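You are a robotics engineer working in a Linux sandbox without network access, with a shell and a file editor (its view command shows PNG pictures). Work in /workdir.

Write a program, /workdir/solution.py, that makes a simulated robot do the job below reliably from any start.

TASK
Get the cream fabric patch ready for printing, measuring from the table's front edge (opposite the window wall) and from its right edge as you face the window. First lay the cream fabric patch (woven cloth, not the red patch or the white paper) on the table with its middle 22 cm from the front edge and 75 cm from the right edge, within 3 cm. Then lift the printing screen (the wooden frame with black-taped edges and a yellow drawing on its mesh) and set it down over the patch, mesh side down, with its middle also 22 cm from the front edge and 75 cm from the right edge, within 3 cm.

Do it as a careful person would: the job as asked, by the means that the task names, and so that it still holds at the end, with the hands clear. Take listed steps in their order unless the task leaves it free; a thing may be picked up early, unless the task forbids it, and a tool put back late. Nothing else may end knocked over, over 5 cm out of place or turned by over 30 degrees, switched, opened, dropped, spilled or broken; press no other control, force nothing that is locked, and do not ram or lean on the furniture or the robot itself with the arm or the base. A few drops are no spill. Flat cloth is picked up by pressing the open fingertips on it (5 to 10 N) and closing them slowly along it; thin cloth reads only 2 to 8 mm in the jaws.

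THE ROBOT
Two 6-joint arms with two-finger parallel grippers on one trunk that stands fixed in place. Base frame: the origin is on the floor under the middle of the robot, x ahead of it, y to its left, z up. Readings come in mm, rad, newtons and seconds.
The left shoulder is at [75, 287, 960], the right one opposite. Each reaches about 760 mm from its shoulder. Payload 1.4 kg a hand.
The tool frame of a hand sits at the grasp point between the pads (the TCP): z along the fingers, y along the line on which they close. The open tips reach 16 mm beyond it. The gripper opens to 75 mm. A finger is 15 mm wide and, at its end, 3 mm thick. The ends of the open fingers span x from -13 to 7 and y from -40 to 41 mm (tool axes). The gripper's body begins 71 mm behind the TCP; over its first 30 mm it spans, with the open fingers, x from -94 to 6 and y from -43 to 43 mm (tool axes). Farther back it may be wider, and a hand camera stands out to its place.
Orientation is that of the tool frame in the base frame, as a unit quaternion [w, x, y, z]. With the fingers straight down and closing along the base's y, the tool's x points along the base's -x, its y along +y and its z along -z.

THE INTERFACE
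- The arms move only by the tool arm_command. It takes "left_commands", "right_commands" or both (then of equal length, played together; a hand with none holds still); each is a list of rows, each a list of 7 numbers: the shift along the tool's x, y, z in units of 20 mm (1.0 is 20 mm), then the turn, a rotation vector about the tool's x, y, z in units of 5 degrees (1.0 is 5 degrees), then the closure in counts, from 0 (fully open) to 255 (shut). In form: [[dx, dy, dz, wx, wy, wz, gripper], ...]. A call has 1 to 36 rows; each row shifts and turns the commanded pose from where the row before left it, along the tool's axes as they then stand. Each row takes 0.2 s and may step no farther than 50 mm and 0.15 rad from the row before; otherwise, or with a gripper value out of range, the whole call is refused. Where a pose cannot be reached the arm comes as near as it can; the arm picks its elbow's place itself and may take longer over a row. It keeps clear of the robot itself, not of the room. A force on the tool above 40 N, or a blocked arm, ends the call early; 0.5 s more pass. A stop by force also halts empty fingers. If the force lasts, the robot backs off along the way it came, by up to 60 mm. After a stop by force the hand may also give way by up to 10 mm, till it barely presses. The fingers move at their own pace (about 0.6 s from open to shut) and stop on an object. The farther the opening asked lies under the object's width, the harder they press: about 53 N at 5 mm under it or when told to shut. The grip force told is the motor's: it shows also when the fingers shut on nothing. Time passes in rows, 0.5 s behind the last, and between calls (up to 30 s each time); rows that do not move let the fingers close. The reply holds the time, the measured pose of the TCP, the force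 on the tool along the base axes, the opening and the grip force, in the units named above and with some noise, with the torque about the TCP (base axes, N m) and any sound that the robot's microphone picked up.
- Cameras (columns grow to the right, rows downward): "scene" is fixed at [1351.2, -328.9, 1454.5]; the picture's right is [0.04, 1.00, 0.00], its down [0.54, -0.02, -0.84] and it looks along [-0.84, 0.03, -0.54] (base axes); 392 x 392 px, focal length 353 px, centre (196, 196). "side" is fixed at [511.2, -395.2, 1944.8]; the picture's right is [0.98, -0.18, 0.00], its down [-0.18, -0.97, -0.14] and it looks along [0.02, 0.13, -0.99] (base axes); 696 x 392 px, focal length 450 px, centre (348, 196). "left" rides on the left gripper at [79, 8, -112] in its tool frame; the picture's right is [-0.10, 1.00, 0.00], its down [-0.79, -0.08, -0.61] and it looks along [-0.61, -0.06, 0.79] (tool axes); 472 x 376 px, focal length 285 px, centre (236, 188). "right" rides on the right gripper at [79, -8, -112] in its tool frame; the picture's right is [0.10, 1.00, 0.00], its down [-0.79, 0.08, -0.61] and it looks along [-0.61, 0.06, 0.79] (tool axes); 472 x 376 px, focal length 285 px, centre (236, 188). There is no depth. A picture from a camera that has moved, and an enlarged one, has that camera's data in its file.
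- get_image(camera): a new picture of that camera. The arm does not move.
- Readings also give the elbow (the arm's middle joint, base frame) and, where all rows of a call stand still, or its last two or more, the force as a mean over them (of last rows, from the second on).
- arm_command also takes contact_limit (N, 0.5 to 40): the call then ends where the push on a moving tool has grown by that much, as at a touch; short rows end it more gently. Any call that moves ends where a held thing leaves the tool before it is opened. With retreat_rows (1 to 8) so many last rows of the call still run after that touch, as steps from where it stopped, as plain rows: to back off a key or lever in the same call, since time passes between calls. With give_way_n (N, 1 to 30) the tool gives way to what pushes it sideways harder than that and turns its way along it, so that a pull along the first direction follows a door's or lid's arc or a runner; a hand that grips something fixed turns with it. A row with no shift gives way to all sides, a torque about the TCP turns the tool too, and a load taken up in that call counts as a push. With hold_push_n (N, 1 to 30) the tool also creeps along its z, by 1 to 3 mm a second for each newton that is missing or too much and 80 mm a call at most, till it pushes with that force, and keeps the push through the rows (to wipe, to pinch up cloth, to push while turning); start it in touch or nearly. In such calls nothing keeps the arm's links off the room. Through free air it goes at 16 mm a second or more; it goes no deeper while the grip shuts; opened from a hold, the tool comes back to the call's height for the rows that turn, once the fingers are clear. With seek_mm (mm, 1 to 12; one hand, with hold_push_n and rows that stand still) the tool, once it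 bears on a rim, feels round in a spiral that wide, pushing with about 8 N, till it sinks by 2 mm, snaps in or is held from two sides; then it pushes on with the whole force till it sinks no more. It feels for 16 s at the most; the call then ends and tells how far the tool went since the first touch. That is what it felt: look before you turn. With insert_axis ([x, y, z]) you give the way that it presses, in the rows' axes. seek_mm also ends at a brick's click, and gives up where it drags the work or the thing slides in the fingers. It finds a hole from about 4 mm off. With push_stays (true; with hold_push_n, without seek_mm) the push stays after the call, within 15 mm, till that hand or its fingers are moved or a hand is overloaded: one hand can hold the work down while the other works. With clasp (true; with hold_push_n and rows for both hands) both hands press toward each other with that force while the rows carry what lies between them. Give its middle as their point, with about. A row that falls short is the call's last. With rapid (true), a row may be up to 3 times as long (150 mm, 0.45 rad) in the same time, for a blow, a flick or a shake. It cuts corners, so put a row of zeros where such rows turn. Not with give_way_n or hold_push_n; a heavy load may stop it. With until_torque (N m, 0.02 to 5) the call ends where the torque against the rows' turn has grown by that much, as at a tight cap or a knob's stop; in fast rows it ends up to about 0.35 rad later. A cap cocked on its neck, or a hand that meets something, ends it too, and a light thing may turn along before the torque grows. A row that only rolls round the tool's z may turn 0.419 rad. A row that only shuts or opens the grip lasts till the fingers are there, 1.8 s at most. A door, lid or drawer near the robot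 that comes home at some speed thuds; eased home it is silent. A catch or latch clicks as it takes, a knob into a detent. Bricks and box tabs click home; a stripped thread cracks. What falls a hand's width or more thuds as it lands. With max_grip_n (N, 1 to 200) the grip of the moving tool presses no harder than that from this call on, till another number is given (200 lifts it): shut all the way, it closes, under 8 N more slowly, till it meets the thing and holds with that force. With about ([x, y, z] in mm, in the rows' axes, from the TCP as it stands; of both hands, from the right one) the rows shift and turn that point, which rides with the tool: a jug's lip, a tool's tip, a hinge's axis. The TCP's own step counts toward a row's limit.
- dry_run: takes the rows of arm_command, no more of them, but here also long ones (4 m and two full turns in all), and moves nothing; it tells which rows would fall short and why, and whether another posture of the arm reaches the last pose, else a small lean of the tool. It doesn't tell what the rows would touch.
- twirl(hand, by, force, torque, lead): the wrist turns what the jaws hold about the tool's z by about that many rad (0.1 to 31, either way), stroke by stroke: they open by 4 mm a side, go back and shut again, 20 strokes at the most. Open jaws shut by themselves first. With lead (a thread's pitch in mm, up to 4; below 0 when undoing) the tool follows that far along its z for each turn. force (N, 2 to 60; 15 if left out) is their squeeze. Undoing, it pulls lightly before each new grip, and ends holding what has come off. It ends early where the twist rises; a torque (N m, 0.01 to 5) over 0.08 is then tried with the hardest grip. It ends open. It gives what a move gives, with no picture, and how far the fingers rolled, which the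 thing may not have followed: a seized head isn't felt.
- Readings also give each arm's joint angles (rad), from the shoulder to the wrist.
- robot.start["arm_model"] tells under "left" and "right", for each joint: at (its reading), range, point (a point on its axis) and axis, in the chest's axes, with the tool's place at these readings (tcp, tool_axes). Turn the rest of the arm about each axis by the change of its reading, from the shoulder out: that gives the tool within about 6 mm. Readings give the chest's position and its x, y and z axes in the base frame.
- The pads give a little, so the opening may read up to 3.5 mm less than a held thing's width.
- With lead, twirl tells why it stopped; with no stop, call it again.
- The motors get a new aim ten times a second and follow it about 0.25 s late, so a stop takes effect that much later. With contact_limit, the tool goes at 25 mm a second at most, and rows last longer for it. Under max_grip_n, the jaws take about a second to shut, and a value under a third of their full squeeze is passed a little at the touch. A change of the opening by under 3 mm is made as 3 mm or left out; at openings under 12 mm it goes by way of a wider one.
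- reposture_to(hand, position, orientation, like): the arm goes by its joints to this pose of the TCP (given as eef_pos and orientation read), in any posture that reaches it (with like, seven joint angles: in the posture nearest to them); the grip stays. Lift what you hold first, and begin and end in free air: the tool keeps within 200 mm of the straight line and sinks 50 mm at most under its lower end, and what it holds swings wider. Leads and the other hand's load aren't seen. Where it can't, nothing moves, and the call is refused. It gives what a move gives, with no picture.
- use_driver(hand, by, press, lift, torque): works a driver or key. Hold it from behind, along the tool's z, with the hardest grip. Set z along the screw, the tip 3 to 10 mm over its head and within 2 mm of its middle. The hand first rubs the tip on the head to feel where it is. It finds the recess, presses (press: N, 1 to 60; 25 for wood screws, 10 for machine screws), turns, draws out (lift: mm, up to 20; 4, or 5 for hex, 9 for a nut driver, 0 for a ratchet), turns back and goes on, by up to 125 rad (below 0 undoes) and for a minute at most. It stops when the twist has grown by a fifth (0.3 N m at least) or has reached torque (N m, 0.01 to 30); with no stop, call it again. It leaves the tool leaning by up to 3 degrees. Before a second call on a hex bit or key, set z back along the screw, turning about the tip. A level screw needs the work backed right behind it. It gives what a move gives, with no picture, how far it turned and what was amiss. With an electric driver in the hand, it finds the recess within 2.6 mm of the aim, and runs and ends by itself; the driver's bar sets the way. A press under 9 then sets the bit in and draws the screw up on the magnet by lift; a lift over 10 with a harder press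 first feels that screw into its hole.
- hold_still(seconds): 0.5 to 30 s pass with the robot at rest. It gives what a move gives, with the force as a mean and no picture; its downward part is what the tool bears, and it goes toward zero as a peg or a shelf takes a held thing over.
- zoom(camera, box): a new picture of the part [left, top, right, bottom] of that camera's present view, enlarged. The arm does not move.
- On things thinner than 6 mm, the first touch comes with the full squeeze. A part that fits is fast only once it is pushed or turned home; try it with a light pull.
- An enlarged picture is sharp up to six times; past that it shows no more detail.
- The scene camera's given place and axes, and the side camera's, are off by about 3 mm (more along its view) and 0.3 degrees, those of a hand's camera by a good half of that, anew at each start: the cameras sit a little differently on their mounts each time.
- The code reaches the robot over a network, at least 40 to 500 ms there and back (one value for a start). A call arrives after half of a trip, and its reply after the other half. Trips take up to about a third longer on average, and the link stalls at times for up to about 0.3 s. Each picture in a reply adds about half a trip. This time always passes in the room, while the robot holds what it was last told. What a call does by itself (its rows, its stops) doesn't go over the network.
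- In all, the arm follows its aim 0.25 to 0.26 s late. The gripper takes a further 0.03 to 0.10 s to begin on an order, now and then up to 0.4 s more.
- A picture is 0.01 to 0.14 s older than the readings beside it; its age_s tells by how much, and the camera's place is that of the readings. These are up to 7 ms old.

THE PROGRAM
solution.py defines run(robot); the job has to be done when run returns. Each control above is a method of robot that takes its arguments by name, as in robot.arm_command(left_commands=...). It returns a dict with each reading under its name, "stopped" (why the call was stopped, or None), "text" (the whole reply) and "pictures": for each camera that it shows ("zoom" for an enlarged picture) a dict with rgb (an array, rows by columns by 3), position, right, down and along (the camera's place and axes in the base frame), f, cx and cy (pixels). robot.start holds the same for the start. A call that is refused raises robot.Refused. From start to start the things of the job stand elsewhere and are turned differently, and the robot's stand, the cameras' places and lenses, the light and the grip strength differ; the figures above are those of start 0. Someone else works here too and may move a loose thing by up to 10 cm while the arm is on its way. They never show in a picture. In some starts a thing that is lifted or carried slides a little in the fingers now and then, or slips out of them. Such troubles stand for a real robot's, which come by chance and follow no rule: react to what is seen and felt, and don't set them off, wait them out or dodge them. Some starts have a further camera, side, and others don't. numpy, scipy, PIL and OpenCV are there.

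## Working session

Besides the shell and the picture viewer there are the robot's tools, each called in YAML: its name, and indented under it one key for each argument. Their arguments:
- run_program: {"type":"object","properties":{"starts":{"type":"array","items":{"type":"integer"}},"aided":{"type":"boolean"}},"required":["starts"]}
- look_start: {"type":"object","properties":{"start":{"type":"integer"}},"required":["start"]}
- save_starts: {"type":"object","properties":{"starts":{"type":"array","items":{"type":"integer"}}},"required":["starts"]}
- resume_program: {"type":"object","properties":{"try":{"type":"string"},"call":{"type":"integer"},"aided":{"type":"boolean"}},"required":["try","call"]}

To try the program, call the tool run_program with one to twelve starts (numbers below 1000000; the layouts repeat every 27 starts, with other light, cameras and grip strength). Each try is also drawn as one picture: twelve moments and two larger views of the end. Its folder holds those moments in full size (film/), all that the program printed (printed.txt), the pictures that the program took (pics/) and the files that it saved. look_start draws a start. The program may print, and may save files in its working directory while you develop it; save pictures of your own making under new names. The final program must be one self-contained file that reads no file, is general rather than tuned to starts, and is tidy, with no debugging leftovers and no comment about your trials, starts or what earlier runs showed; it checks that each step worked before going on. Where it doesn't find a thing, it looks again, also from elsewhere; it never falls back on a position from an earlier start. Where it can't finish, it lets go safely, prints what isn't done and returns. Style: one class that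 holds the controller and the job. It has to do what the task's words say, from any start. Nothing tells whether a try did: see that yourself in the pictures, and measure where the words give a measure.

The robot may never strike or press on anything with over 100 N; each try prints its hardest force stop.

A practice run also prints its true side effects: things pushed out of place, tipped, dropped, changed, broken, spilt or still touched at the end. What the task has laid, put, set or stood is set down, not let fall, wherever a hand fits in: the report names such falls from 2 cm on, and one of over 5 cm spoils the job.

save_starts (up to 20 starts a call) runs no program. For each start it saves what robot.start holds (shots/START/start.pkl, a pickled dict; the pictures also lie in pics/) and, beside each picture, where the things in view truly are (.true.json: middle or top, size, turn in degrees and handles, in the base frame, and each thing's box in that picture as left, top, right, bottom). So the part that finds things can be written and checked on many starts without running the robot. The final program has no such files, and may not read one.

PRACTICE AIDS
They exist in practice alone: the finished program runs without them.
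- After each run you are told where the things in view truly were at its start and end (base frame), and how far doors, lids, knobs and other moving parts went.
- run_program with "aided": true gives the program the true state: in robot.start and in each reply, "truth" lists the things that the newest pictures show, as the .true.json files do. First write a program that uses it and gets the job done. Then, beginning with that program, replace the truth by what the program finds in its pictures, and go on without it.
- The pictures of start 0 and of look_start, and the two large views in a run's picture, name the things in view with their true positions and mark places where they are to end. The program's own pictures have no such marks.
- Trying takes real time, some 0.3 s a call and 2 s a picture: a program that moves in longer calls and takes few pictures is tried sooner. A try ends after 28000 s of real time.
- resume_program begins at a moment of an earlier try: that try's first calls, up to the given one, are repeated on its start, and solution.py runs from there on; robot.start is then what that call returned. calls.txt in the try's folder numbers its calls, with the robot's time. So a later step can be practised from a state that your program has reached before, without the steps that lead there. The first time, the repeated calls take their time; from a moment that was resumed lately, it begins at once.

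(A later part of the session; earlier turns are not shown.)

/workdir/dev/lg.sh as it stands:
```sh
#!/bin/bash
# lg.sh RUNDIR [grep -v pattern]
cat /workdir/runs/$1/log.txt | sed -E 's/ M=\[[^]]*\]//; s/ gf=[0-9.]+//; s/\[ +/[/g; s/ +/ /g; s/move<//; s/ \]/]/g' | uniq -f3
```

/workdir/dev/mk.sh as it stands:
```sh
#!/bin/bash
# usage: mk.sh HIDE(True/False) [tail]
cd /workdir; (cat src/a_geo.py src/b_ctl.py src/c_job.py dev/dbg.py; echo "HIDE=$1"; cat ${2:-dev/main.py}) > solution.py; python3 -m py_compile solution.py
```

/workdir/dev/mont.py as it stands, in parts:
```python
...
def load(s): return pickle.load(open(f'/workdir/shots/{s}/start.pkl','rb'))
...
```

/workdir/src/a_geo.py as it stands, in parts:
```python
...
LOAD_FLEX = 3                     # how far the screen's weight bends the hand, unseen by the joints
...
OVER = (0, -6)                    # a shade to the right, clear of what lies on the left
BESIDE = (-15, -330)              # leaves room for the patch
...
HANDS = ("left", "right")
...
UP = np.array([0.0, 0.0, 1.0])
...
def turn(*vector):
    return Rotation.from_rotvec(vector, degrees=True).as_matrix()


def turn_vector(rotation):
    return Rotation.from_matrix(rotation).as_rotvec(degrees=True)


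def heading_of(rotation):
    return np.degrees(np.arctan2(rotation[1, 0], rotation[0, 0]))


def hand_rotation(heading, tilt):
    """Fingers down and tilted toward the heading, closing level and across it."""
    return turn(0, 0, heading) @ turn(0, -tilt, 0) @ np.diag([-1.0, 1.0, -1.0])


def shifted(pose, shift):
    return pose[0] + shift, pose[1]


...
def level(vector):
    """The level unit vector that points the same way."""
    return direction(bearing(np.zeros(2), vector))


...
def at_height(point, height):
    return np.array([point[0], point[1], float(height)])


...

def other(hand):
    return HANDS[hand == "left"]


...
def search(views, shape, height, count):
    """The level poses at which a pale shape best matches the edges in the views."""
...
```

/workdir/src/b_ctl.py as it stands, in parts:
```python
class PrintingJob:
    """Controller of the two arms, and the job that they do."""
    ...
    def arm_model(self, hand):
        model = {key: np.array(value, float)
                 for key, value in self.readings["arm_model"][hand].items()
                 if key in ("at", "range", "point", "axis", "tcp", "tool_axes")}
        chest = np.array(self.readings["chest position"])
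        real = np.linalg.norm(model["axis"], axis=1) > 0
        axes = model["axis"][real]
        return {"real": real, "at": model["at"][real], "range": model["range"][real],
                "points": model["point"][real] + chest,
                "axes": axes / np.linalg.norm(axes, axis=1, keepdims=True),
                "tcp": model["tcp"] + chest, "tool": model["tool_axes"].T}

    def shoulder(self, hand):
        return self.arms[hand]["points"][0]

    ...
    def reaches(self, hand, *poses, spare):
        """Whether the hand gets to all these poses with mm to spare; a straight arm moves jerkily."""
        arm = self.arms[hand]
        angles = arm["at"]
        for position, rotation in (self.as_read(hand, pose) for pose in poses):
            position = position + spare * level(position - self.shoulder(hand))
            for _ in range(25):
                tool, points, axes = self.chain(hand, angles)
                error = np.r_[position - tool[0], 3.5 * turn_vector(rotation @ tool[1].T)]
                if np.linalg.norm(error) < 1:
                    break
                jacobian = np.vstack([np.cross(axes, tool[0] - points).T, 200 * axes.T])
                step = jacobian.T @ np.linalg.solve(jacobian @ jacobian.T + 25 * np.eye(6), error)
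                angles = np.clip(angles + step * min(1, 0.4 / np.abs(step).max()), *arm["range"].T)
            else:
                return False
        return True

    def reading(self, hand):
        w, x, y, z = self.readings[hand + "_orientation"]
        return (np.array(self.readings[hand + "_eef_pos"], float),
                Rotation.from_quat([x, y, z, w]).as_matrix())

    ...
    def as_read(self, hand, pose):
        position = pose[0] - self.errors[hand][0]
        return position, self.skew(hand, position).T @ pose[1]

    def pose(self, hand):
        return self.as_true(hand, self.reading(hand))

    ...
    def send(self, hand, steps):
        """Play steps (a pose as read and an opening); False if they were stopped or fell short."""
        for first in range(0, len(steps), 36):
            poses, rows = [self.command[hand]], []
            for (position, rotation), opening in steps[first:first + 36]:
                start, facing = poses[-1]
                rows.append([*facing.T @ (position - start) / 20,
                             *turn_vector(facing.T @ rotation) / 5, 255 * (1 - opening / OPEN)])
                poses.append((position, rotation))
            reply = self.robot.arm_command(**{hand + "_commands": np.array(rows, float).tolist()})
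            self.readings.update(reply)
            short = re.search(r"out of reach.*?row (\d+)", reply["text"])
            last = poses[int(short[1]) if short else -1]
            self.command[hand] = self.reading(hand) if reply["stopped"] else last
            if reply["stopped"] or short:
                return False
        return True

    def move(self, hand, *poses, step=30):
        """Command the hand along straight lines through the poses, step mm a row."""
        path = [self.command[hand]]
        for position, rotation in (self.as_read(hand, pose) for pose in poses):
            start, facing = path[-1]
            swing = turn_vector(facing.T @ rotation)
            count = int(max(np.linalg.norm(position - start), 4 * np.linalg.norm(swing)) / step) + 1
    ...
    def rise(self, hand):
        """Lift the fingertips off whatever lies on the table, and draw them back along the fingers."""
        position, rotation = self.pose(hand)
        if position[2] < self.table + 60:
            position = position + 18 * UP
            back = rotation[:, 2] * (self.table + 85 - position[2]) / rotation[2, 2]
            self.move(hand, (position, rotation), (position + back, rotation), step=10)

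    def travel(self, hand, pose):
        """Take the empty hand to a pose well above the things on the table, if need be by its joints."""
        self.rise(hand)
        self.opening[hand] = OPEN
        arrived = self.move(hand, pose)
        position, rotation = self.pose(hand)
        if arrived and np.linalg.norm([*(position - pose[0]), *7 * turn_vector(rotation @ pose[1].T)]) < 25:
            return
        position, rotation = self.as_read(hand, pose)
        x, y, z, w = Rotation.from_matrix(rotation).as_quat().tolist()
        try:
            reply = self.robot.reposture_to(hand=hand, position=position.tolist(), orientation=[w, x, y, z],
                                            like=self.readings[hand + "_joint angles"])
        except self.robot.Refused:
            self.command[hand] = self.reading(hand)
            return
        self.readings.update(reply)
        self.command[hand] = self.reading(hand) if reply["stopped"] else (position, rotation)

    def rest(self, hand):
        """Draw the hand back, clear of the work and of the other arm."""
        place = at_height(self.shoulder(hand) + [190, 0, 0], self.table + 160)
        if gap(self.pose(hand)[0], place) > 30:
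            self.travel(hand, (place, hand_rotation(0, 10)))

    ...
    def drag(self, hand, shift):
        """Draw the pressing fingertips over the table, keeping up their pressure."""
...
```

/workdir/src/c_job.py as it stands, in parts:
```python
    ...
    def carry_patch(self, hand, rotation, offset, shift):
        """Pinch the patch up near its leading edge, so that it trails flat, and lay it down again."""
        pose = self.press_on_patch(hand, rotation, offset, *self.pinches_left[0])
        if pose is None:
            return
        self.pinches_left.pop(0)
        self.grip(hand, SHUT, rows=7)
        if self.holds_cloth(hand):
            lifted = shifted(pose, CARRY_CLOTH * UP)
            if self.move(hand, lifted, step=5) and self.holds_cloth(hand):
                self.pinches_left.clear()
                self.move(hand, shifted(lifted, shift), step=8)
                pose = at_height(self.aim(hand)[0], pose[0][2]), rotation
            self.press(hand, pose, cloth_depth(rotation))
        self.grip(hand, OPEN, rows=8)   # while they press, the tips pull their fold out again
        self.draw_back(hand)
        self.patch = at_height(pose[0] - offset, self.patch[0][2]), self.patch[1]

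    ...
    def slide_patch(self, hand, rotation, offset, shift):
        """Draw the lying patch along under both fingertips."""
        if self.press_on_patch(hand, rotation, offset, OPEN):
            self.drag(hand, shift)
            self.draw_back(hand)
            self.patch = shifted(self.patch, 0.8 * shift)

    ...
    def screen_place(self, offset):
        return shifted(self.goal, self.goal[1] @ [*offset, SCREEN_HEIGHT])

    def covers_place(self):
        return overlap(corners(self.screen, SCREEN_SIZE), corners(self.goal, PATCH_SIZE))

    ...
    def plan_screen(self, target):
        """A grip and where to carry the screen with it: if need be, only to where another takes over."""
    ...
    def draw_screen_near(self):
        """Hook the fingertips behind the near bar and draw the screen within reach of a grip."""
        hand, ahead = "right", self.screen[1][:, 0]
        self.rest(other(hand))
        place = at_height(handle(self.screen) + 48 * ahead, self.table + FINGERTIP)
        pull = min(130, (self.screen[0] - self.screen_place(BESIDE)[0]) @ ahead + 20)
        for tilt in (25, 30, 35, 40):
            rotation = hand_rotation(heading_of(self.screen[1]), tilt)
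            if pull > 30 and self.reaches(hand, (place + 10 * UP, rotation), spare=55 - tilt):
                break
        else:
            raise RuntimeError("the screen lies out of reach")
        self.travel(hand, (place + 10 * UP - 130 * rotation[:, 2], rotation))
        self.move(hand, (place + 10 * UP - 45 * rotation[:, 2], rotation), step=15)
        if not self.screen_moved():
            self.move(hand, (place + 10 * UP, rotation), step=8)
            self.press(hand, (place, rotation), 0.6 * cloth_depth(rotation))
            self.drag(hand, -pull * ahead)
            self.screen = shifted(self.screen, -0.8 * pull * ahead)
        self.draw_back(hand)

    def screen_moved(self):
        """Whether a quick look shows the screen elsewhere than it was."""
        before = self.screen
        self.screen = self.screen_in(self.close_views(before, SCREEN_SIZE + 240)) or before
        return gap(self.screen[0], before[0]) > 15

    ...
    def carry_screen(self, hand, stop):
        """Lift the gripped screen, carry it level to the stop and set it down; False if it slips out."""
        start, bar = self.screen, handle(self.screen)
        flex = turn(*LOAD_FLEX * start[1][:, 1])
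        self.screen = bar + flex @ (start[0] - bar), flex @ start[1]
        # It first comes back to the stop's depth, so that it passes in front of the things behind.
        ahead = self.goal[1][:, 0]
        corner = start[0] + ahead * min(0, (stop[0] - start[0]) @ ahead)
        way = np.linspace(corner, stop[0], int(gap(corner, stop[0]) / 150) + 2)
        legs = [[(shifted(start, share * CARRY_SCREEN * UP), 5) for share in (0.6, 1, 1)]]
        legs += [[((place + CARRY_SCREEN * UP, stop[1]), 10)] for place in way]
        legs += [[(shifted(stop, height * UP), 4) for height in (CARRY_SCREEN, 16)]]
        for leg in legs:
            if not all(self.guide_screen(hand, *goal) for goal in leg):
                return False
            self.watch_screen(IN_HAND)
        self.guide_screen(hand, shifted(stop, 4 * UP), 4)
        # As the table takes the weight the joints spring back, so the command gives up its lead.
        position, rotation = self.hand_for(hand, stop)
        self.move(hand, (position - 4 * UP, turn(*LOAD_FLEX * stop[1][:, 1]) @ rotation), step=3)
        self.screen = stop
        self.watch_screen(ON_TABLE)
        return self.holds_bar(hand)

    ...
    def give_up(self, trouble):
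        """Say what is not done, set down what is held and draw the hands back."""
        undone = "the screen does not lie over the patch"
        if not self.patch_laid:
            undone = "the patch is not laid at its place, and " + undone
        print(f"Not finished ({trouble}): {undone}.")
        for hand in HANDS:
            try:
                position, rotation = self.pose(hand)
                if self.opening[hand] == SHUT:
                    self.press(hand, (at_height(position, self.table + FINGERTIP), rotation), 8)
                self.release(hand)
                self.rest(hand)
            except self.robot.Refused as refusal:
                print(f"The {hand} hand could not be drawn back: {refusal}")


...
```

```bash
cd /workdir && ls runs/022_start61; sed -n '112,130p' runs/022_start61/calls.txt | cut -c1-250; for s in 60 62 63 64 65; do echo == $s; dev/lg.sh 022_start$s | grep -E -B3 -A1 "carry_screen r" | grep -v zoom| cut -c1-140;  dev/lg.sh 022_start$s | grep -E "release r|plan_screen" | cut -c1-140; done
```

```text
calls.txt
film
film.png
log.txt
pics
printed.txt
solution.py
112 161.5 s zoom
113 165.6 s arm_command
114 165.8 s zoom
115 166.1 s zoom
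116 170.2 s arm_command
117 170.4 s zoom
118 170.7 s zoom
119 172.6 s arm_command
120 173.7 s arm_command
121 173.9 s zoom
122 174.3 s zoom
123 175.7 s arm_command
124 180.5 s arm_command
125 180.7 s zoom
126 181.0 s zoom
127 183.3 s arm_command
128 184.4 s arm_command
129 184.6 s zoom
130 184.9 s zoom
== 60
watch_screen: [609.6 -391. 895.] [-0.3 -1. 0.6] err [-3.4 3. -3.] true tilt 1 z [876.0, 902.0]
 #92[109.1] settle r p=[472.9 -389.8 869.7] dp=[-21.9 4.1 -30.8] dR=[0.9 6.1 1.4] F=[-3.1 -0.6 -1.5] w=28.3 
 #93[111.9] carry_screen r p=[477.3 -390.4 866.5] dp=[-14.8 3.8 -10.8] dR=[1.1 5.9 1.3] F=[-6.7 0. -0.6] w=28.3 
--
watch_screen: [618.3 -67.5 878.4] [-0.4 0.3 0.3] err [-2.7 5.5 -5.6] true tilt 1 z [861.0, 888.0]
 #138[154.9] settle r p=[482. -74.5 867.3] dp=[-17.4 -4. -28.2] dR=[-1. 4.7 -0.1] F=[2.6 2.7 -1.2] w=28.3 
 #139[157.5] carry_screen r p=[481.5 -74.2 866.8] dp=[-18.6 -3.1 -18.9] dR=[-1.8 6.7 -0.2] F=[-4.9 -1.3 1.5] w=28.3 
plan_screen: ('right', -90, 30) stop [606.8 -391.7 865.3] cpu 0.2
 #96[114.1] grip<release r p=[473.7 -390.8 866.8] dp=[0.6 -0.5 4.6] dR=[-0.2 -0.7 -0.1] F=[1.1 -0.7 0.2] w=74.9 
plan_screen: ('right', 90, 10) stop [619. -67.6 865.3] cpu 0.1
 #142[159.8] grip<release r p=[478.2 -75.1 867.8] dp=[-5.4 0. 5.3] dR=[-0.3 0.1 -0.1] F=[1.3 1.5 1.8] w=74.9 
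== 62
watch_screen: [517.6 -66.7 890.8] [-0.3 -1. 0.1] err [-3.4 3.3 -0.2] true tilt 1 z [868.0, 895.0]
 #88[152.3] settle r p=[385.9 -92.3 880.4] dp=[-12.1 -5.2 -20.1] dR=[-0.5 4.9 -0.1] F=[-4.1 -1.7 -2.] w=28.5 
 #89[155.4] carry_screen r p=[391.5 -89.7 877.7] dp=[-7.9 -1.7 -6.] dR=[-1.3 5.1 -0.1] F=[-6.2 -1.7 0.9] w=28.5 
plan_screen: ('right', 90, 10) stop [518.7 -67.2 867.8] cpu 0.1
 #92[159.6] grip<release r p=[386.7 -91.1 879.3] dp=[1. -0.5 7.2] dR=[-0.2 -0.6 0.2] F=[-4.1 -1.7 2.5] w=75.0 
== 63
watch_screen: [521.1 -13.8 890.] [0.1 -0.1 0.1] err [-0.9 3.2 2.] true tilt 0 z [869.0, 889.0]
 #97[164.5] settle r p=[385.1 -21. 879.1] dp=[-14.9 -5.2 -21.8] dR=[-0.8 3.7 0.2] F=[0.8 1.3 -1.8] w=28.4 
 #98[167.5] carry_screen r p=[386.5 -20.7 875.8] dp=[-13.9 -2.6 -9.4] dR=[-0.8 5.4 0.1] F=[-3.5 -1.8 0.] w=28.4 
plan_screen: ('right', 90, 10) stop [521.5 -15.8 870.1] cpu 0.1
 #101[171.1] grip<release r p=[385.8 -21.4 873.9] dp=[-1. 1. 3.8] dR=[0.5 -0.3 0.1] F=[-2.6 -2. 0.7] w=75.0 
== 64
watch_screen: [526.8 32.4 886.6] [0. -0.2 -0.2] err [5.8 3.4 -1.4] true tilt 2 z [866.0, 893.0]
 #88[112.6] settle r p=[386.2 25.1 879.4] dp=[-15.2 -5.2 -33.3] dR=[-1.6 5.1 -0.2] F=[0.8 1.2 -2.5] w=28.3 
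 #89[115.4] carry_screen r p=[385.3 26.5 876.] dp=[-15.7 -3.9 -23.6] dR=[-1.6 7.2 -0.5] F=[-3. -2. 0.7] w=28.3 
plan_screen: ('right', 90, 10) stop [526.4 32.4 868.9] cpu 0.1
 #92[117.8] grip<release r p=[383.3 26. 875.9] dp=[-3.9 0.7 4.9] dR=[0.1 -0. -0.2] F=[-2.7 -1. 2.6] w=75.0 
== 65
watch_screen: [572.8 -13.9 878.8] [-0.5 0.4 -0.1] err [0.8 4.1 -1.2] true tilt 1 z [859.0, 882.0]
 #97[129.5] settle r p=[437.7 -3.6 864.4] dp=[-9.5 -5.3 -25.1] dR=[-0.8 3.9 0.] F=[7.3 4.7 -2.1] w=28.5 
 #98[132.2] carry_screen r p=[441.1 -4. 864.9] dp=[-7.3 -5.6 -16.4] dR=[-1.2 6. -0.] F=[-6.9 -4. -1.3] w=28.5 
plan_screen: ('right', 90, 10) stop [574. -13.5 867.4] cpu 0.1
 #101[134.8] grip<release r p=[438.8 -4.4 864.4] dp=[1.6 -0.2 4.9] dR=[0.1 -0.4 -0.1] F=[-2.4 -0.9 -0.2] w=75.0 
```

```bash
cd /workdir && cat > /tmp/tail.py <<'E'
def run(robot):
    j=PrintingJob(robot); h='right'
    print(np.round(j.arms[h]['range'],2).tolist())
    def raw(rows,tag):
        r=robot.arm_command(right_commands=rows); j.readings.update(r); p,R=j.reading(h)
        print(tag,(p-p0).round(1),turn_vector(R@R0.T).round(1),np.round(r['right_joint angles'],2).tolist(),r['stopped'],[l[:230] for l in r['text'].split('\n') if 'reach' in l])
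        m=re.search(r"out of reach.*?row (\d+)", r["text"]); return int(m[1]) if m else len(rows)
    j.travel(h,(np.array([400,-400,1000.]),hand_rotation(80,30))); p0,R0=j.reading(h)
    for row in ([0,0,0,0,0,-1.6,0],[0,1.5,0,0,0,0,0]):
        print('DRY',robot.dry_run(right_commands=[row]*10))if row[5] else None
        for s in (1,-1):
            row=[s*v for v in row]
            k=raw([row]*10,'out')
            if k<10:
                k+=raw([row]*3,'more'); k+=raw([row]*3,'more')
            raw([[-v for v in row]]*k,f'back {k}')
            p0,R0=j.reading(h)
E
dev/mk.sh False /tmp/tail.py
```

```text
(no output)
```

run_program:
  starts: [61]
  aided: true

```text
start 61: the program ran to its end; ended at 26 s after 19 calls; force stops 0; side effects: none; picture: runs/023_start61/film.png
truly, at the start (base frame, mm): fabric patch middle [551.0, 221.0, 851.0], its own corners [[437.0, 140.0, 851.0], [655.0, 129.0, 851.0], [664.0, 299.0, 851.0], [446.0, 309.0, 851.0]], 100% lying open; work table middle [1065.0, 54.0, 425.0], turned -90.0 degrees; printing screen middle [540.0, -408.0, 859.0], turned -90.0 degrees
truly, at the end (base frame, mm): fabric patch middle [551.0, 221.0, 851.0], its own corners [[437.0, 140.0, 851.0], [655.0, 129.0, 851.0], [664.0, 299.0, 851.0], [446.0, 309.0, 851.0]], 100% lying open; work table middle [1065.0, 54.0, 425.0], turned -90.0 degrees; printing screen middle [540.0, -408.0, 859.0], turned -90.0 degrees
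 the arm can: row 1 (row 1: joint 4, 6 at its end (1 is at the shoulder); short by 1.0 mm and 0.14 rad)']
back 5 [1.8 4.4 0.5] [  2.1   9.2 -18.8] [-0.36, 0.38, 0.0, 1.3, 1.53, 1.08, -1.35] None []
out [ 0.5  1.4 -2. ] [  1.8   7.4 -13.9] [-0.37, 0.43, 0.0, 1.25, 1.53, 1.08, -1.08] None ['right hand out of reach, approached as far as the arm can: row 3 (row 3: joint 4 at its end (1 is at the shoulder); short by 2.0 mm and 0.14 rad)']
more [ 0.8  2.4 -2.6] [  4.5  18.2 -35.2] [-0.39, 0.48, 0.0, 1.2, 1.53, 1.08, -0.68] None []
more [-0.9  2.9 -1.7] [  7.5  28.9 -56.4] [-0.43, 0.51, 0.0, 1.19, 1.53, 1.08, -0.3] None []
back 9 [ 1.7 -1.3 -5.7] [-0.8 -2.8  6.2] [-0.36, 0.37, 0.0, 1.33, 1.51, 1.08, -1.47] None []
out [-168.    82.3   22.7] [-0.5 -0.9  0.4] [-0.26, -0.37, 0.0, 1.98, 1.53, 1.08, -1.36] None ['right hand out of reach, approached as far as the arm can: row 7 (row 7: joint 4 at its end (1 is at the shoulder); short by 21.0 mm and 0.0 rad)']
more [-176.2   89.5   23.1] [-0.6 -1.2  0.5] [-0.23, -0.41, 0.0, 2.0, 1.53, 1.08, -1.33] None ['right hand out of reach, approached as far as the arm can: row 1 (row 1: joint 4 at its end (1 is at the shoulder); short by 19.0 mm and 0.0 rad)']
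more [-183.6   94.2   22.1] [-0.5 -1.3  0.5] [-0.21, -0.45, 0.0, 2.03, 1.53, 1.08, -1.31] None ['right hand out of reach, approached as far as the arm can: row 1 (row 1: joint 4 at its end (1 is at the shoulder); short by 21.0 mm and 0.0 rad)']
back 9 [35.1 -9.1 -1.4] [-0.8 -1.8  0.2] [-0.35, 0.5, 0.0, 1.16, 1.52, 1.08, -1.46] None ['right hand out of reach, approached as far as the arm can: row 9 (row 9: joint 4 at its end (1 is at the shoulder); short by 20.0 mm and 0.0 rad)']
out [ 8.3 -4.4 -3.3] [-0.1 -0.1  0.1] [-0.35, 0.53, 0.0, 1.11, 1.53, 1.08, -1.46] None ['right hand out of reach, approached as far as the arm can: row 1 (row 1: joint 4 at its end (1 is at the shoulder); short by 21.0 mm and 0.0 rad)']
more [17.  -7.4 -5.6] [-0.2 -0.5 -0.1] [-0.35, 0.57, 0.0, 1.07, 1.53, 1.08, -1.46] None ['right hand out of reach, approached as far as the arm can: row 1 (row 1: joint 4 at its end (1 is at the shoulder); short by 21.0 mm and 0.0 rad)']
more [ 24.5 -10.6  -8.6] [-0.4 -0.9 -0.2] [-0.35, 0.6, 0.0, 1.03, 1.53, 1.08, -1.46] None ['right hand out of reach, approached as far as the arm can: row 1 (row 1: joint 4 at its end (1 is at the shoulder); short by 21.0 mm and 0.0 rad)']
back 3 [-54.6  25.6  -5.1] [-0.1 -0.2 -0.7] [-0.34, 0.23, 0.0, 1.54, 1.39, 1.08, -1.43] None []
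```

```bash
cd /workdir && head -c 900 runs/023_start61/printed.txt; echo; for s in 60 62 63 64 65; do echo == $s; dev/lg.sh 022_start$s | grep -E "^(measure_goal|plan_shift|plan_spread|find_patch)" | sed -E "s/ by \[[^]]*\]//; s/ cpu.*//" | awk '!/^find_patch/ || p!~/^plan_s/ {print} {p=$0}' | cut -c1-150; done
```

```text
[[-2.58, 3.02], [-1.54, 2.06], [0.03, 3.05], [-1.54, 1.54], [0.03, 3.11], [-2.06, 2.06]]
DRY {'stopped': None, 'text': 'right hand would fall short: row 3, 4, 5, 6, 7, 8, 9, 10 (row 3: joint 4, 6 at its end (1 is at the shoulder); short by 1.0 mm and 0.105 rad; no clear posture reaches the last pose from here)', 'right hand would fall short': 'row 3, 4, 5, 6, 7, 8, 9, 10 (row 3: joint 4, 6 at its end (1 is at the shoulder); short by 1.0 mm and 0.105 rad; no clear posture reaches the last pose from here)', 'truth': [{'name': 'fabric patch', 'centre': [551.0, 221.0, 851.0], 'corners': [[664.0, 299.0, 851.0], [446.0, 309.0, 851.0], [437.0, 140.0, 851.0], [655.0, 129.0, 851.0]], 'top_z': 851.0, 'own_corners': [[437.0, 140.0, 851.0], [655.0, 129.0, 851.0], [664.0, 299.0, 851.0], [446.0, 309.0, 851.0]], 'lies_open': 1.0}, {'name': 'work table', 'centre': [1065.0, 54.0, 425.0], 'size': [1532.0,
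== 60
find_patch: [547.6 122. 848.3] [0. 0. -2.4] err [-3.4 1. -2.7] area 1.01 true [551.0, 121.0, 851.0] open 1.0 top 851.0
find_patch: [547.8 122.1 848.3] [0. 0. -2.2] err [-3.2 1.1 -2.7] area 1.01 true [551.0, 121.0, 851.0] open 1.0 top 851.0
measure_goal: [619. -61.6 847.3] [0. 0. 0.5] err [-1. 0.4 -2.7]
find_patch: [547.8 122.1 848.3] [0. 0. -2.2] err [-3.2 1.1 -2.7] area 1.01 true [551.0, 121.0, 851.0] open 1.0 top 851.0
plan_shift: left tilt 35 off [5. -39.3] shift [28.5 -73.5] of [71.2 -183.7]
find_patch: [581.3 31.5 848.3] [0. 0. -4.6] err [-2.7 0.5 -2.7] area 0.97 true [584.0, 31.0, 851.0] open 1.0 top 859.0
plan_shift: right tilt 35 off [-33.8 -21.5] shift [37.6 -93.1] of [37.6 -93.1]
find_patch: [627.5 -52.1 848.3] [0. 0. -3.7] err [-2.5 0.9 -2.7] area 0.96 true [630.0, -53.0, 851.0] open 1.0 top 859.0
find_patch: [627.2 -52.2 848.3] [0. 0. -3.8] err [-2.8 0.8 -2.7] area 0.97 true [630.0, -53.0, 851.0] open 1.0 top 859.0
== 62
find_patch: [449.1 122.1 850.8] [0. 0. -2.8] err [-1.9 1.1 -0.2] area 1.00 true [451.0, 121.0, 851.0] open 1.0 top 851.0
measure_goal: [518.7 -61.2 849.8] [0. 0. 0.2] err [-1.3 0.8 -0.2]
find_patch: [449. 121.8 850.8] [0. 0. -2.4] err [-2. 0.8 -0.2] area 1.00 true [451.0, 121.0, 851.0] open 1.0 top 851.0
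plan_shift: right tilt 35 off [17.8 -46.7] shift [69.7 -182.9] of [69.7 -182.9]
find_patch: [541.8 -58.8 850.8] [0. 0. -7.4] err [-1.2 2.2 -0.2] area 0.96 true [543.0, -61.0, 851.0] open 1.0 top 861.0
plan_shift: right tilt 30 off [0. 0.] shift [-23. -2.3] of [-23. -2.3]
find_patch: [528.5 -55.4 850.8] [0. 0. -10.6] err [-1.5 0.6 -0.2] area 0.97 true [530.0, -56.0, 851.0] open 1.0 top 860.0
== 63
find_patch: [450.6 171.1 853.1] [0. 0. -2.5] err [-0.4 0.1 2.1] area 1.01 true [451.0, 171.0, 851.0] open 1.0 top 851.0
find_patch: [451. 171.7 853.1] [0. 0. -2.1] err [-0. 0.7 2.1] area 1.00 true [451.0, 171.0, 851.0] open 1.0 top 851.0
measure_goal: [521.4 -9.8 852.1] [0. 0. 0.2] err [1.4 2.2 2.1]
find_patch: [451. 171.7 853.1] [0. 0. -2.2] err [-0. 0.7 2.1] area 1.00 true [451.0, 171.0, 851.0] open 1.0 top 851.0
plan_shift: left tilt 35 off [6.1 -37.7] shift [70.5 -181.4] of [70.5 -181.4]
find_patch: [515.3 -27.9 853.1] [0. 0. 14.7] err [0.3 1.1 2.1] area 0.95 true [515.0, -29.0, 851.0] open 1.0 top 864.0
plan_shift: left tilt 30 off [0. 0.] shift [6.1 18.1] of [6.1 18.1]
find_patch: [532.4 -14.1 853.1] [0. 0. 13.7] err [0.4 1.9 2.1] area 0.96 true [532.0, -16.0, 851.0] open 1.0 top 863.0
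== 64
find_patch: [458. 221.2 851.9] [0. 0. -2.] err [7. 0.2 0.9] area 1.00 true [451.0, 221.0, 851.0] open 1.0 top 851.0
measure_goal: [526.4 38.4 850.9] [0. 0. -0.2] err [6.4 0.4 0.9]
find_patch: [458. 221.3 851.9] [0. 0. -1.9] err [7. 0.3 0.9] area 1.00 true [451.0, 221.0, 851.0] open 1.0 top 851.0
plan_shift: left tilt 30 off [17.5 -46.8] shift [68.4 -182.9] of [68.4 -182.9]
find_patch: [552.8 35.9 851.9] [0. 0. -7.2] err [6.8 1.9 0.9] area 0.94 true [546.0, 34.0, 851.0] open 1.0 top 861.0
plan_shift: left tilt 30 off [0. 0.] shift [-26.4 2.5] of [-26.4 2.5]
find_patch: [535.6 38.5 851.9] [0. 0. -6.7] err [6.6 1.5 0.9] area 0.96 true [529.0, 37.0, 851.0] open 1.0 top 857.0
== 65
find_patch: [503.3 172.4 850.4] [0. 0. -2.] err [2.3 1.4 -0.6] area 1.00 true [501.0, 171.0, 851.0] open 1.0 top 851.0
find_patch: [503.5 172.9 850.4] [0. 0. -1.2] err [2.5 1.9 -0.6] area 1.00 true [501.0, 171.0, 851.0] open 1.0 top 851.0
measure_goal: [574. -7.5 849.4] [0. 0. 0.1] err [4. 4.5 -0.6]
find_patch: [503.4 172.8 850.4] [0. 0. -1.2] err [2.4 1.8 -0.6] area 1.00 true [501.0, 171.0, 851.0] open 1.0 top 851.0
plan_shift: right tilt 35 off [3.7 -47.6] shift [70.6 -180.4] of [70.6 -180.4]
find_patch: [576.8 4.3 850.4] [0. 0. -2.3] err [2.8 0.3 -0.6] area 0.96 true [574.0, 4.0, 851.0] open 1.0 top 863.0
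plan_shift: right tilt 35 off [0. 0.] shift [-2.8 -11.8] of [-2.8 -11.8]
find_patch: [581.8 -4.1 850.4] [0. 0. -0.5] err [2.8 0.9 -0.6] area 0.96 true [579.0, -5.0, 851.0] open 1.0 top 859.0
```

```bash
cd /workdir && python3 - <<'E'
def sub(s,a,b,n=1):
    assert s.count(a)==n,(a,s.count(a))
    return s.replace(a,b)
s=open('src/a_geo.py').read()
s=sub(s,'''def other(hand):''','''def creep(rotation):
    """How far tilted fingertips push the cloth ahead as they are pressed down on it."""
    return 20 * at_height(rotation[:, 2], 0)


def between(start, end, share):
    swing = turn_vector(start[1].T @ end[1])
    return start[0] + share * (end[0] - start[0]), start[1] @ turn(*share * swing)


def separation(a, b):
    """Distance between two poses, a degree counting as 4 mm."""
    return np.linalg.norm([*(a[0] - b[0]), *4 * turn_vector(a[1].T @ b[1])])


def other(hand):''')
open('src/a_geo.py','w').write(s)

s=open('src/b_ctl.py').read()
s=sub(s,'''        return {"real": real, "at": model["at"][real], "range": model["range"][real],
''','''        return {"real": real, "at": model["at"][real], "range": model["range"][real] + [0.06, -0.06],
''')
s=sub(s,'''            self.readings.update(reply)
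            short = re.search(r"out of reach.*?row (\\d+)", reply["text"])
            last = poses[int(short[1]) if short else -1]
            self.command[hand] = self.reading(hand) if reply["stopped"] else last
            if reply["stopped"] or short:
                return False
        return True
''','''            self.readings.update(reply)
            if reply["stopped"]:
                self.command[hand] = self.reading(hand)
                return False
            short = re.search(r"out of reach.*?row (\\d+).*?short by ([\\d.]+) mm and ([\\d.]+) rad",
                              reply["text"])
            if short:   # the call has ended in that row, and the next starts from as far as it got
                end, start = poses[int(short[1])], poses[int(short[1]) - 1]
                missing = np.hypot(float(short[2]), 4 * np.degrees(float(short[3])))
                self.command[hand] = between(end, start, missing / max(separation(start, end), missing, 1))
                return False
            self.command[hand] = poses[-1]
        return True
''')
s=sub(s,'''        for position, rotation in (self.as_read(hand, pose) for pose in poses):
            start, facing = path[-1]
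            swing = turn_vector(facing.T @ rotation)
            count = int(max(np.linalg.norm(position - start), 4 * np.linalg.norm(swing)) / step) + 1
            path += [(start + share * (position - start), facing @ turn(*share * swing))
                     for share in np.linspace(0, 1, count + 1)[1:]]
''','''        for end in (self.as_read(hand, pose) for pose in poses):
            shares = np.linspace(0, 1, int(separation(path[-1], end) / step) + 2)[1:]
            path += [between(path[-1], end, share) for share in shares]
''')
s=sub(s,'''        position, rotation = self.pose(hand)
        if position[2] < self.table + 60:
            position = position + 18 * UP
            back = rotation[:, 2] * (self.table + 85 - position[2]) / rotation[2, 2]
            self.move(hand, (position, rotation), (position + back, rotation), step=10)
''','''        for inward in (0, 8, 12, 12):   # an arm at full stretch has to come in as it rises
            position, rotation = self.pose(hand)
            if position[2] > self.table + 55:
                return
            position = position + 18 * UP + inward * level(self.shoulder(hand) - position)
            back = rotation[:, 2] * (self.table + 85 - position[2]) / rotation[2, 2]
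            self.move(hand, (position, rotation), (position + back, rotation), step=10)
        raise RuntimeError(f"the {hand} hand does not come off the table")
''')
s=sub(s,'''        arrived = self.move(hand, pose)
        position, rotation = self.pose(hand)
        if arrived and np.linalg.norm([*(position - pose[0]), *7 * turn_vector(rotation @ pose[1].T)]) < 25:
            return
''','''        if self.move(hand, pose) and separation(self.pose(hand), pose) < 20:
            return
''')
open('src/b_ctl.py','w').write(s)

s=open('src/c_job.py').read()
s=sub(s,"self.move(hand, shifted(lifted, shift), step=8)","self.move(hand, shifted(lifted, shift - 1.5 * creep(rotation)), step=8)")
s=sub(s,"            self.drag(hand, shift)\n","            self.drag(hand, shift - creep(rotation))\n")
s=sub(s,'''        hand, ahead = "right", self.screen[1][:, 0]
        self.rest(other(hand))
        place''','''        ahead = self.screen[1][:, 0]
        place''')
s=sub(s,'''        for tilt in (25, 30, 35, 40):
            rotation = hand_rotation(heading_of(self.screen[1]), tilt)
''','''        for tilt, hand in product((25, 30, 35, 40), HANDS):
            rotation = hand_rotation(heading_of(self.screen[1]), tilt)
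''')
s=sub(s,'''            raise RuntimeError("the screen lies out of reach")
''','''            raise RuntimeError("the screen lies out of reach")
        self.rest(other(hand))
''')
s=sub(s,'''        if not self.screen_moved():
            self.move(hand, (place + 10 * UP, rotation), step=8)
''','''        if not self.screen_moved():
            self.patch_laid &= not self.covers_place()   # a patch under it may be drawn along
            self.move(hand, (place + 10 * UP, rotation), step=8)
''')
s=sub(s,'''        self.move(hand, (position - 4 * UP, turn(*LOAD_FLEX * stop[1][:, 1]) @ rotation), step=3)
        self.screen = stop
''','''        self.move(hand, (position - 4 * UP, turn(*LOAD_FLEX * stop[1][:, 1]) @ rotation), step=3)
        self.screen = shifted(stop, at_height(self.pose(hand)[0] - position, 0))
''')
s=sub(s,'''            except self.robot.Refused as refusal:
                print(f"The {hand} hand could not be drawn back: {refusal}")''','''            except (self.robot.Refused, RuntimeError) as hindrance:
                print(f"The {hand} hand could not be drawn back: {hindrance}")''')
open('src/c_job.py','w').write(s)
E
dev/mk.sh False; ls dev/*.py | tr '\n' ' '; head -30 dev/t13.py
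```

```text
dev/dbg.py dev/e1.py dev/e2.py dev/e3.py dev/e4.py dev/e5.py dev/e6.py dev/e7.py dev/e8.py dev/e9.py dev/geo.py dev/kin.py dev/lib0.py dev/main.py dev/mont.py dev/pm.py dev/pz.py dev/t1.py dev/t10.py dev/t11.py dev/t12.py dev/t13.py dev/t14.py dev/t15.py dev/t16.py dev/t2.py dev/t3.py dev/t4.py dev/t5.py dev/t6.py dev/t7.py dev/t8.py dev/t9.py dev/vis.py import sys,os,time,glob; sys.path.insert(0,'dev')
from mont import *
exec(open('src/a_geo.py').read())
np.set_printoptions(precision=1,suppress=True,linewidth=220)
ims=[]
for f in sorted(glob.glob('runs/011*/data.pkl')):
    D=pickle.load(open(f,'rb')); s=f.split('start')[1].split('/')[0]; T=D['T2']; o=f'{s:7s}'
    t=np.array(T['printing screen']['centre'])+9*UP
    for k in('room','close'):
        for v in D[k]:
            v['pale']=v['pale'].astype(np.float32)
            p,m=fit([v],SCREEN_SHAPE,(t,np.eye(3)),ON_TABLE); p2,m2=fit([v],SCREEN_SHAPE,p,(30,30,20,.001,.001,10)); p3,m3=fit([v],SCREEN_SHAPE,p,(10,10,3,2,3,4),t-[139,0,0])
            o+=f' | {m:.2f} {(p[0]-t)[:2]} dz{p2[0][2]-868:5.1f} {turn_vector(p3[1])[:2]}'
    print(o); ims+=[D['close'][0]['rgb']]
print(ims[0].shape)
mont([cv2.resize(i,None,fx=.6,fy=.6,interpolation=cv2.INTER_AREA) for i in ims[:6]],3,'dev/v/a.png')
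```

```bash
cd /workdir && cat > dev/t17.py <<'E'
import sys,pickle,json,glob,types,time
exec(open('src/a_geo.py').read()+open('src/b_ctl.py').read()+open('src/c_job.py').read())
np.set_printoptions(precision=0,suppress=True,linewidth=220)
def job(s):
    R=types.SimpleNamespace(start=pickle.load(open(f'shots/{s}/start.pkl','rb'))); j=PrintingJob(R); T={}
    for f in glob.glob(f'shots/{s}/pics/*.true.json'):
        t=json.load(open(f)); t=t.get('things',t) if isinstance(t,dict) else t
        for x in t: T[x['name']]=x
    t=T['work table']['centre']; j.goal=np.array([t[0]-445,t[1]-16,850.]),np.eye(3)
    j.screen=at_height(T['printing screen']['centre'],868),np.eye(3); j.patch_laid=True
    return j,T
if __name__=='__main__':
  for s in range(27):
    j,T=job(s); target=j.screen_place(OVER); o=f"{s} goal {j.goal[0][:2]} screen {j.screen[0][:2]}"
    for k in range(5):
        p=j.plan_screen(target)
        if not p:
            pull=min(130,(j.screen[0]-j.screen_place(BESIDE)[0])[0]+20); o+=f' DRAW {pull:.0f}'; j.screen=shifted(j.screen,np.array([-pull,0,0])); continue
        o+=f" {p[0]}->{(p[1][0]-j.goal[0])[:2]}"; j.screen=p[1]
        if p[1] is target: break
    print(o)
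E
OMP_NUM_THREADS=1 python3 dev/t17.py
```

```text
0 goal [570. -12.] screen [ 618. -456.] ('right', 90, 10)->[ 0. -6.]
1 goal [570. -12.] screen [ 493. -386.] ('right', 90, 10)->[ 0. -6.]
2 goal [520.  38.] screen [ 622. -327.] ('right', 90, 10)->[ 0. -6.]
3 goal [520.  38.] screen [ 558. -384.] ('right', 90, 10)->[ 0. -6.]
4 goal [570.  38.] screen [ 584. -418.] ('right', 90, 20)->[ 0. -6.]
5 goal [570. -12.] screen [ 612. -491.] ('right', 90, 10)->[ 0. -6.]
6 goal [620. -62.] screen [ 682. -440.] ('right', -90, 30)->[ -15. -330.] ('right', 90, 15)->[ 0. -6.]
7 goal [620.  38.] screen [ 540. -408.] ('right', 90, 10)->[ -15. -330.] ('right', 90, 30)->[ 0. -6.]
8 goal [520. -62.] screen [ 556. -426.] ('right', 90, 10)->[ 0. -6.]
9 goal [520. -12.] screen [ 635. -431.] ('right', 90, 10)->[ 0. -6.]
10 goal [520.  38.] screen [ 575. -351.] ('right', 90, 10)->[ 0. -6.]
11 goal [570. -12.] screen [ 482. -329.] ('right', 90, 10)->[ 0. -6.]
12 goal [570. -62.] screen [ 626. -524.] ('right', 90, 0)->[ 0. -6.]
13 goal [570. -62.] screen [ 632. -445.] ('right', 90, 10)->[ 0. -6.]
14 goal [520.  38.] screen [ 485. -425.] ('right', 90, 10)->[ 0. -6.]
15 goal [520. -12.] screen [ 639. -326.] ('right', 90, 10)->[ 0. -6.]
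16 goal [570.  38.] screen [ 546. -308.] ('right', 90, 20)->[ 0. -6.]
17 goal [570. -62.] screen [ 544. -481.] ('right', 90, 5)->[ 0. -6.]
18 goal [570. -12.] screen [ 565. -395.] ('right', 90, 10)->[ 0. -6.]
19 goal [570.  38.] screen [ 573. -422.] ('right', 90, 20)->[ 0. -6.]
20 goal [570. -62.] screen [ 529. -505.] ('right', -90, 10)->[ -15. -330.] ('right', 90, 10)->[ 0. -6.]
21 goal [620. -12.] screen [ 590. -468.] ('right', 90, 10)->[ -15. -330.] ('right', 90, 25)->[ 0. -6.]
22 goal [570. -12.] screen [ 709. -379.] DRAW 130 ('right', 90, 10)->[ 0. -6.]
23 goal [570. -12.] screen [ 630. -456.] ('right', 90, 10)->[ 0. -6.]
24 goal [520. -62.] screen [ 537. -367.] ('right', 90, 10)->[ 0. -6.]
25 goal [570. -62.] screen [ 600. -393.] ('right', 90, 10)->[ 0. -6.]
26 goal [570. -62.] screen [ 654. -495.] ('right', -90, 20)->[ -15. -330.] ('right', 90, 10)->[ 0. -6.]
```

run_program:
  starts: [61,74,75,80,76,66,56,38,51,59]
  aided: true

```text
start 61: the program ran to its end; ended at 189 s after 143 calls; force stops 0; side effects: none; picture: runs/024_start61/film.png
truly, at the start (base frame, mm): fabric patch middle [551.0, 221.0, 851.0], its own corners [[437.0, 140.0, 851.0], [655.0, 129.0, 851.0], [664.0, 299.0, 851.0], [446.0, 309.0, 851.0]], 100% lying open; work table middle [1065.0, 54.0, 425.0], turned -90.0 degrees; printing screen middle [540.0, -408.0, 859.0], turned -90.0 degrees
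truly, at the end (base frame, mm): fabric patch middle [618.0, 41.0, 850.0], its own corners [[535.0, -70.0, 850.0], [742.0, -14.0, 850.0], [700.0, 151.0, 850.0], [494.0, 92.0, 850.0]], 100% lying open; work table middle [1065.0, 54.0, 425.0], turned -90.0 degrees; printing screen middle [624.0, 33.0, 860.0], turned -90.0 degrees

start 74: the program ran to its end; ended at 105 s after 82 calls; force stops 0; side effects: none; picture: runs/024_start74/film.png
truly, at the start (base frame, mm): fabric patch middle [501.0, 121.0, 851.0], its own corners [[387.0, 40.0, 851.0], [605.0, 29.0, 851.0], [614.0, 199.0, 851.0], [396.0, 209.0, 851.0]], 100% lying open; work table middle [1015.0, -46.0, 425.0], turned -90.0 degrees; printing screen middle [529.0, -505.0, 859.0], turned -90.0 degrees
truly, at the end (base frame, mm): fabric patch middle [557.0, -62.0, 850.0], its own corners [[448.0, -148.0, 850.0], [662.0, -150.0, 850.0], [668.0, 20.0, 851.0], [449.0, 21.0, 850.0]], 100% lying open; work table middle [1015.0, -46.0, 425.0], turned -90.0 degrees; printing screen middle [567.0, -72.0, 860.0], turned -90.0 degrees

start 75: the program ran to its end; ended at 176 s after 156 calls; force stops 0; side effects: none; picture: runs/024_start75/film.png
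truly, at the start (base frame, mm): fabric patch middle [551.0, 171.0, 851.0], its own corners [[437.0, 90.0, 851.0], [655.0, 79.0, 851.0], [664.0, 249.0, 851.0], [446.0, 259.0, 851.0]], 100% lying open; work table middle [1065.0, 4.0, 425.0], turned -90.0 degrees; printing screen middle [590.0, -468.0, 859.0], turned -90.0 degrees
truly, at the end (base frame, mm): fabric patch middle [622.0, -4.0, 850.0], its own corners [[546.0, -121.0, 850.0], [749.0, -51.0, 850.0], [697.0, 110.0, 850.0], [494.0, 39.0, 850.0]], 100% lying open; work table middle [1065.0, 4.0, 425.0], turned -90.0 degrees; printing screen middle [621.0, -19.0, 860.0], turned -90.0 degrees

start 80: the program ran to its end; ended at 185 s after 120 calls; force stops 0; side effects: none; picture: runs/024_start80/film.png
truly, at the start (base frame, mm): fabric patch middle [501.0, 121.0, 851.0], its own corners [[387.0, 40.0, 851.0], [605.0, 29.0, 851.0], [614.0, 199.0, 851.0], [396.0, 209.0, 851.0]], 100% lying open; work table middle [1015.0, -46.0, 425.0], turned -90.0 degrees; printing screen middle [654.0, -495.0, 859.0], turned -90.0 degrees
truly, at the end (base frame, mm): fabric patch middle [567.0, -70.0, 850.0], its own corners [[453.0, -151.0, 850.0], [668.0, -162.0, 850.0], [680.0, 7.0, 850.0], [462.0, 18.0, 850.0]], 100% lying open; work table middle [1015.0, -46.0, 425.0], turned -90.0 degrees; printing screen middle [572.0, -69.0, 860.0], turned -90.0 degrees

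start 76: the program ran to its end; ended at 173 s after 114 calls; force stops 0; side effects: none; picture: runs/024_start76/film.png
truly, at the start (base frame, mm): fabric patch middle [501.0, 171.0, 851.0], its own corners [[387.0, 90.0, 851.0], [605.0, 79.0, 851.0], [614.0, 249.0, 851.0], [396.0, 259.0, 851.0]], 100% lying open; work table middle [1015.0, 4.0, 425.0], turned -90.0 degrees; printing screen middle [709.0, -379.0, 859.0], turned -90.0 degrees
truly, at the end (base frame, mm): fabric patch middle [566.0, -4.0, 850.0], its own corners [[449.0, -77.0, 850.0], [658.0, -103.0, 850.0], [684.0, 65.0, 850.0], [469.0, 90.0, 851.0]], 100% lying open; work table middle [1015.0, 4.0, 425.0], turned -90.0 degrees; printing screen middle [575.0, -14.0, 860.0], turned -90.0 degrees

start 66: the program ran to its end; ended at 137 s after 84 calls; force stops 0; side effects: none; picture: runs/024_start66/film.png
truly, at the start (base frame, mm): fabric patch middle [501.0, 121.0, 851.0], its own corners [[387.0, 40.0, 851.0], [605.0, 29.0, 851.0], [614.0, 199.0, 851.0], [396.0, 209.0, 851.0]], 100% lying open; work table middle [1015.0, -46.0, 425.0], turned -90.0 degrees; printing screen middle [626.0, -524.0, 859.0], turned -90.0 degrees
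truly, at the end (base frame, mm): fabric patch middle [559.0, -59.0, 850.0], its own corners [[444.0, -138.0, 850.0], [655.0, -153.0, 850.0], [675.0, 15.0, 850.0], [457.0, 32.0, 851.0]], 100% lying open; work table middle [1015.0, -46.0, 425.0], turned -90.0 degrees; printing screen middle [567.0, -66.0, 860.0], turned -90.0 degrees

start 56: the program ran to its end; ended at 154 s after 134 calls; force stops 0; side effects: none; picture: runs/024_start56/film.png
truly, at the start (base frame, mm): fabric patch middle [451.0, 221.0, 851.0], its own corners [[337.0, 140.0, 851.0], [555.0, 129.0, 851.0], [564.0, 299.0, 851.0], [346.0, 309.0, 851.0]], 100% lying open; work table middle [965.0, 54.0, 425.0], turned -90.0 degrees; printing screen middle [622.0, -327.0, 859.0], turned -90.0 degrees; long tape strip middle [639.0, 385.0, 857.0], its own corners [[609.0, 523.0, 860.0], [622.0, 249.0, 883.0], [669.0, 249.0, 874.0], [657.0, 524.0, 864.0]], 100% lying open
truly, at the end (base frame, mm): fabric patch middle [519.0, 27.0, 850.0], its own corners [[401.0, -44.0, 851.0], [610.0, -72.0, 851.0], [639.0, 94.0, 850.0], [423.0, 123.0, 850.0]], 100% lying open; work table middle [965.0, 54.0, 425.0], turned -90.0 degrees; printing screen middle [523.0, 31.0, 860.0], turned -90.0 degrees; long tape strip middle [639.0, 385.0, 857.0], its own corners [[609.0, 523.0, 860.0], [622.0, 249.0, 883.0], [669.0, 249.0, 874.0], [657.0, 524.0, 864.0]], 100% lying open

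start 38: the program ran to its end; ended at 126 s after 107 calls; force stops 0; side effects: none; picture: runs/024_start38/film.png
truly, at the start (base frame, mm): fabric patch middle [501.0, 171.0, 851.0], its own corners [[387.0, 90.0, 851.0], [605.0, 79.0, 851.0], [614.0, 249.0, 851.0], [396.0, 259.0, 851.0]], 100% lying open; work table middle [1015.0, 4.0, 425.0], turned -90.0 degrees; printing screen middle [482.0, -329.0, 859.0], turned -90.0 degrees
truly, at the end (base frame, mm): fabric patch middle [570.0, -12.0, 850.0], its own corners [[455.0, -90.0, 850.0], [668.0, -106.0, 850.0], [685.0, 64.0, 850.0], [467.0, 79.0, 850.0]], 100% lying open; work table middle [1015.0, 4.0, 425.0], turned -90.0 degrees; printing screen middle [572.0, -20.0, 860.0], turned -90.0 degrees

start 51: the program ran to its end; ended at 146 s after 99 calls; force stops 0; side effects: none; picture: runs/024_start51/film.png
truly, at the start (base frame, mm): fabric patch middle [451.0, 121.0, 851.0], its own corners [[337.0, 40.0, 851.0], [555.0, 29.0, 851.0], [564.0, 199.0, 851.0], [346.0, 209.0, 851.0]], 100% lying open; work table middle [965.0, -46.0, 425.0], turned -90.0 degrees; printing screen middle [537.0, -367.0, 859.0], turned -90.0 degrees
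truly, at the end (base frame, mm): fabric patch middle [525.0, -63.0, 850.0], its own corners [[411.0, -143.0, 850.0], [623.0, -156.0, 850.0], [640.0, 13.0, 850.0], [422.0, 27.0, 850.0]], 100% lying open; work table middle [965.0, -46.0, 425.0], turned -90.0 degrees; printing screen middle [524.0, -68.0, 860.0], turned -90.0 degrees; long tape strip middle [639.0, 285.0, 858.0], its own corners [[609.0, 423.0, 860.0], [622.0, 150.0, 886.0], [669.0, 149.0, 875.0], [657.0, 424.0, 864.0]], 100% lying open

start 59: the program ran to its end; ended at 177 s after 136 calls; force stops 0; side effects: none; picture: runs/024_start59/film.png
truly, at the start (base frame, mm): fabric patch middle [501.0, 171.0, 851.0], its own corners [[387.0, 90.0, 851.0], [605.0, 79.0, 851.0], [614.0, 249.0, 851.0], [396.0, 259.0, 851.0]], 100% lying open; work table middle [1015.0, 4.0, 425.0], turned -90.0 degrees; printing screen middle [612.0, -491.0, 859.0], turned -90.0 degrees
truly, at the end (base frame, mm): fabric patch middle [567.0, -8.0, 850.0], its own corners [[453.0, -88.0, 850.0], [667.0, -99.0, 850.0], [680.0, 70.0, 850.0], [464.0, 81.0, 851.0]], 100% lying open; work table middle [1015.0, 4.0, 425.0], turned -90.0 degrees; printing screen middle [575.0, -20.0, 860.0], turned -90.0 degrees
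```

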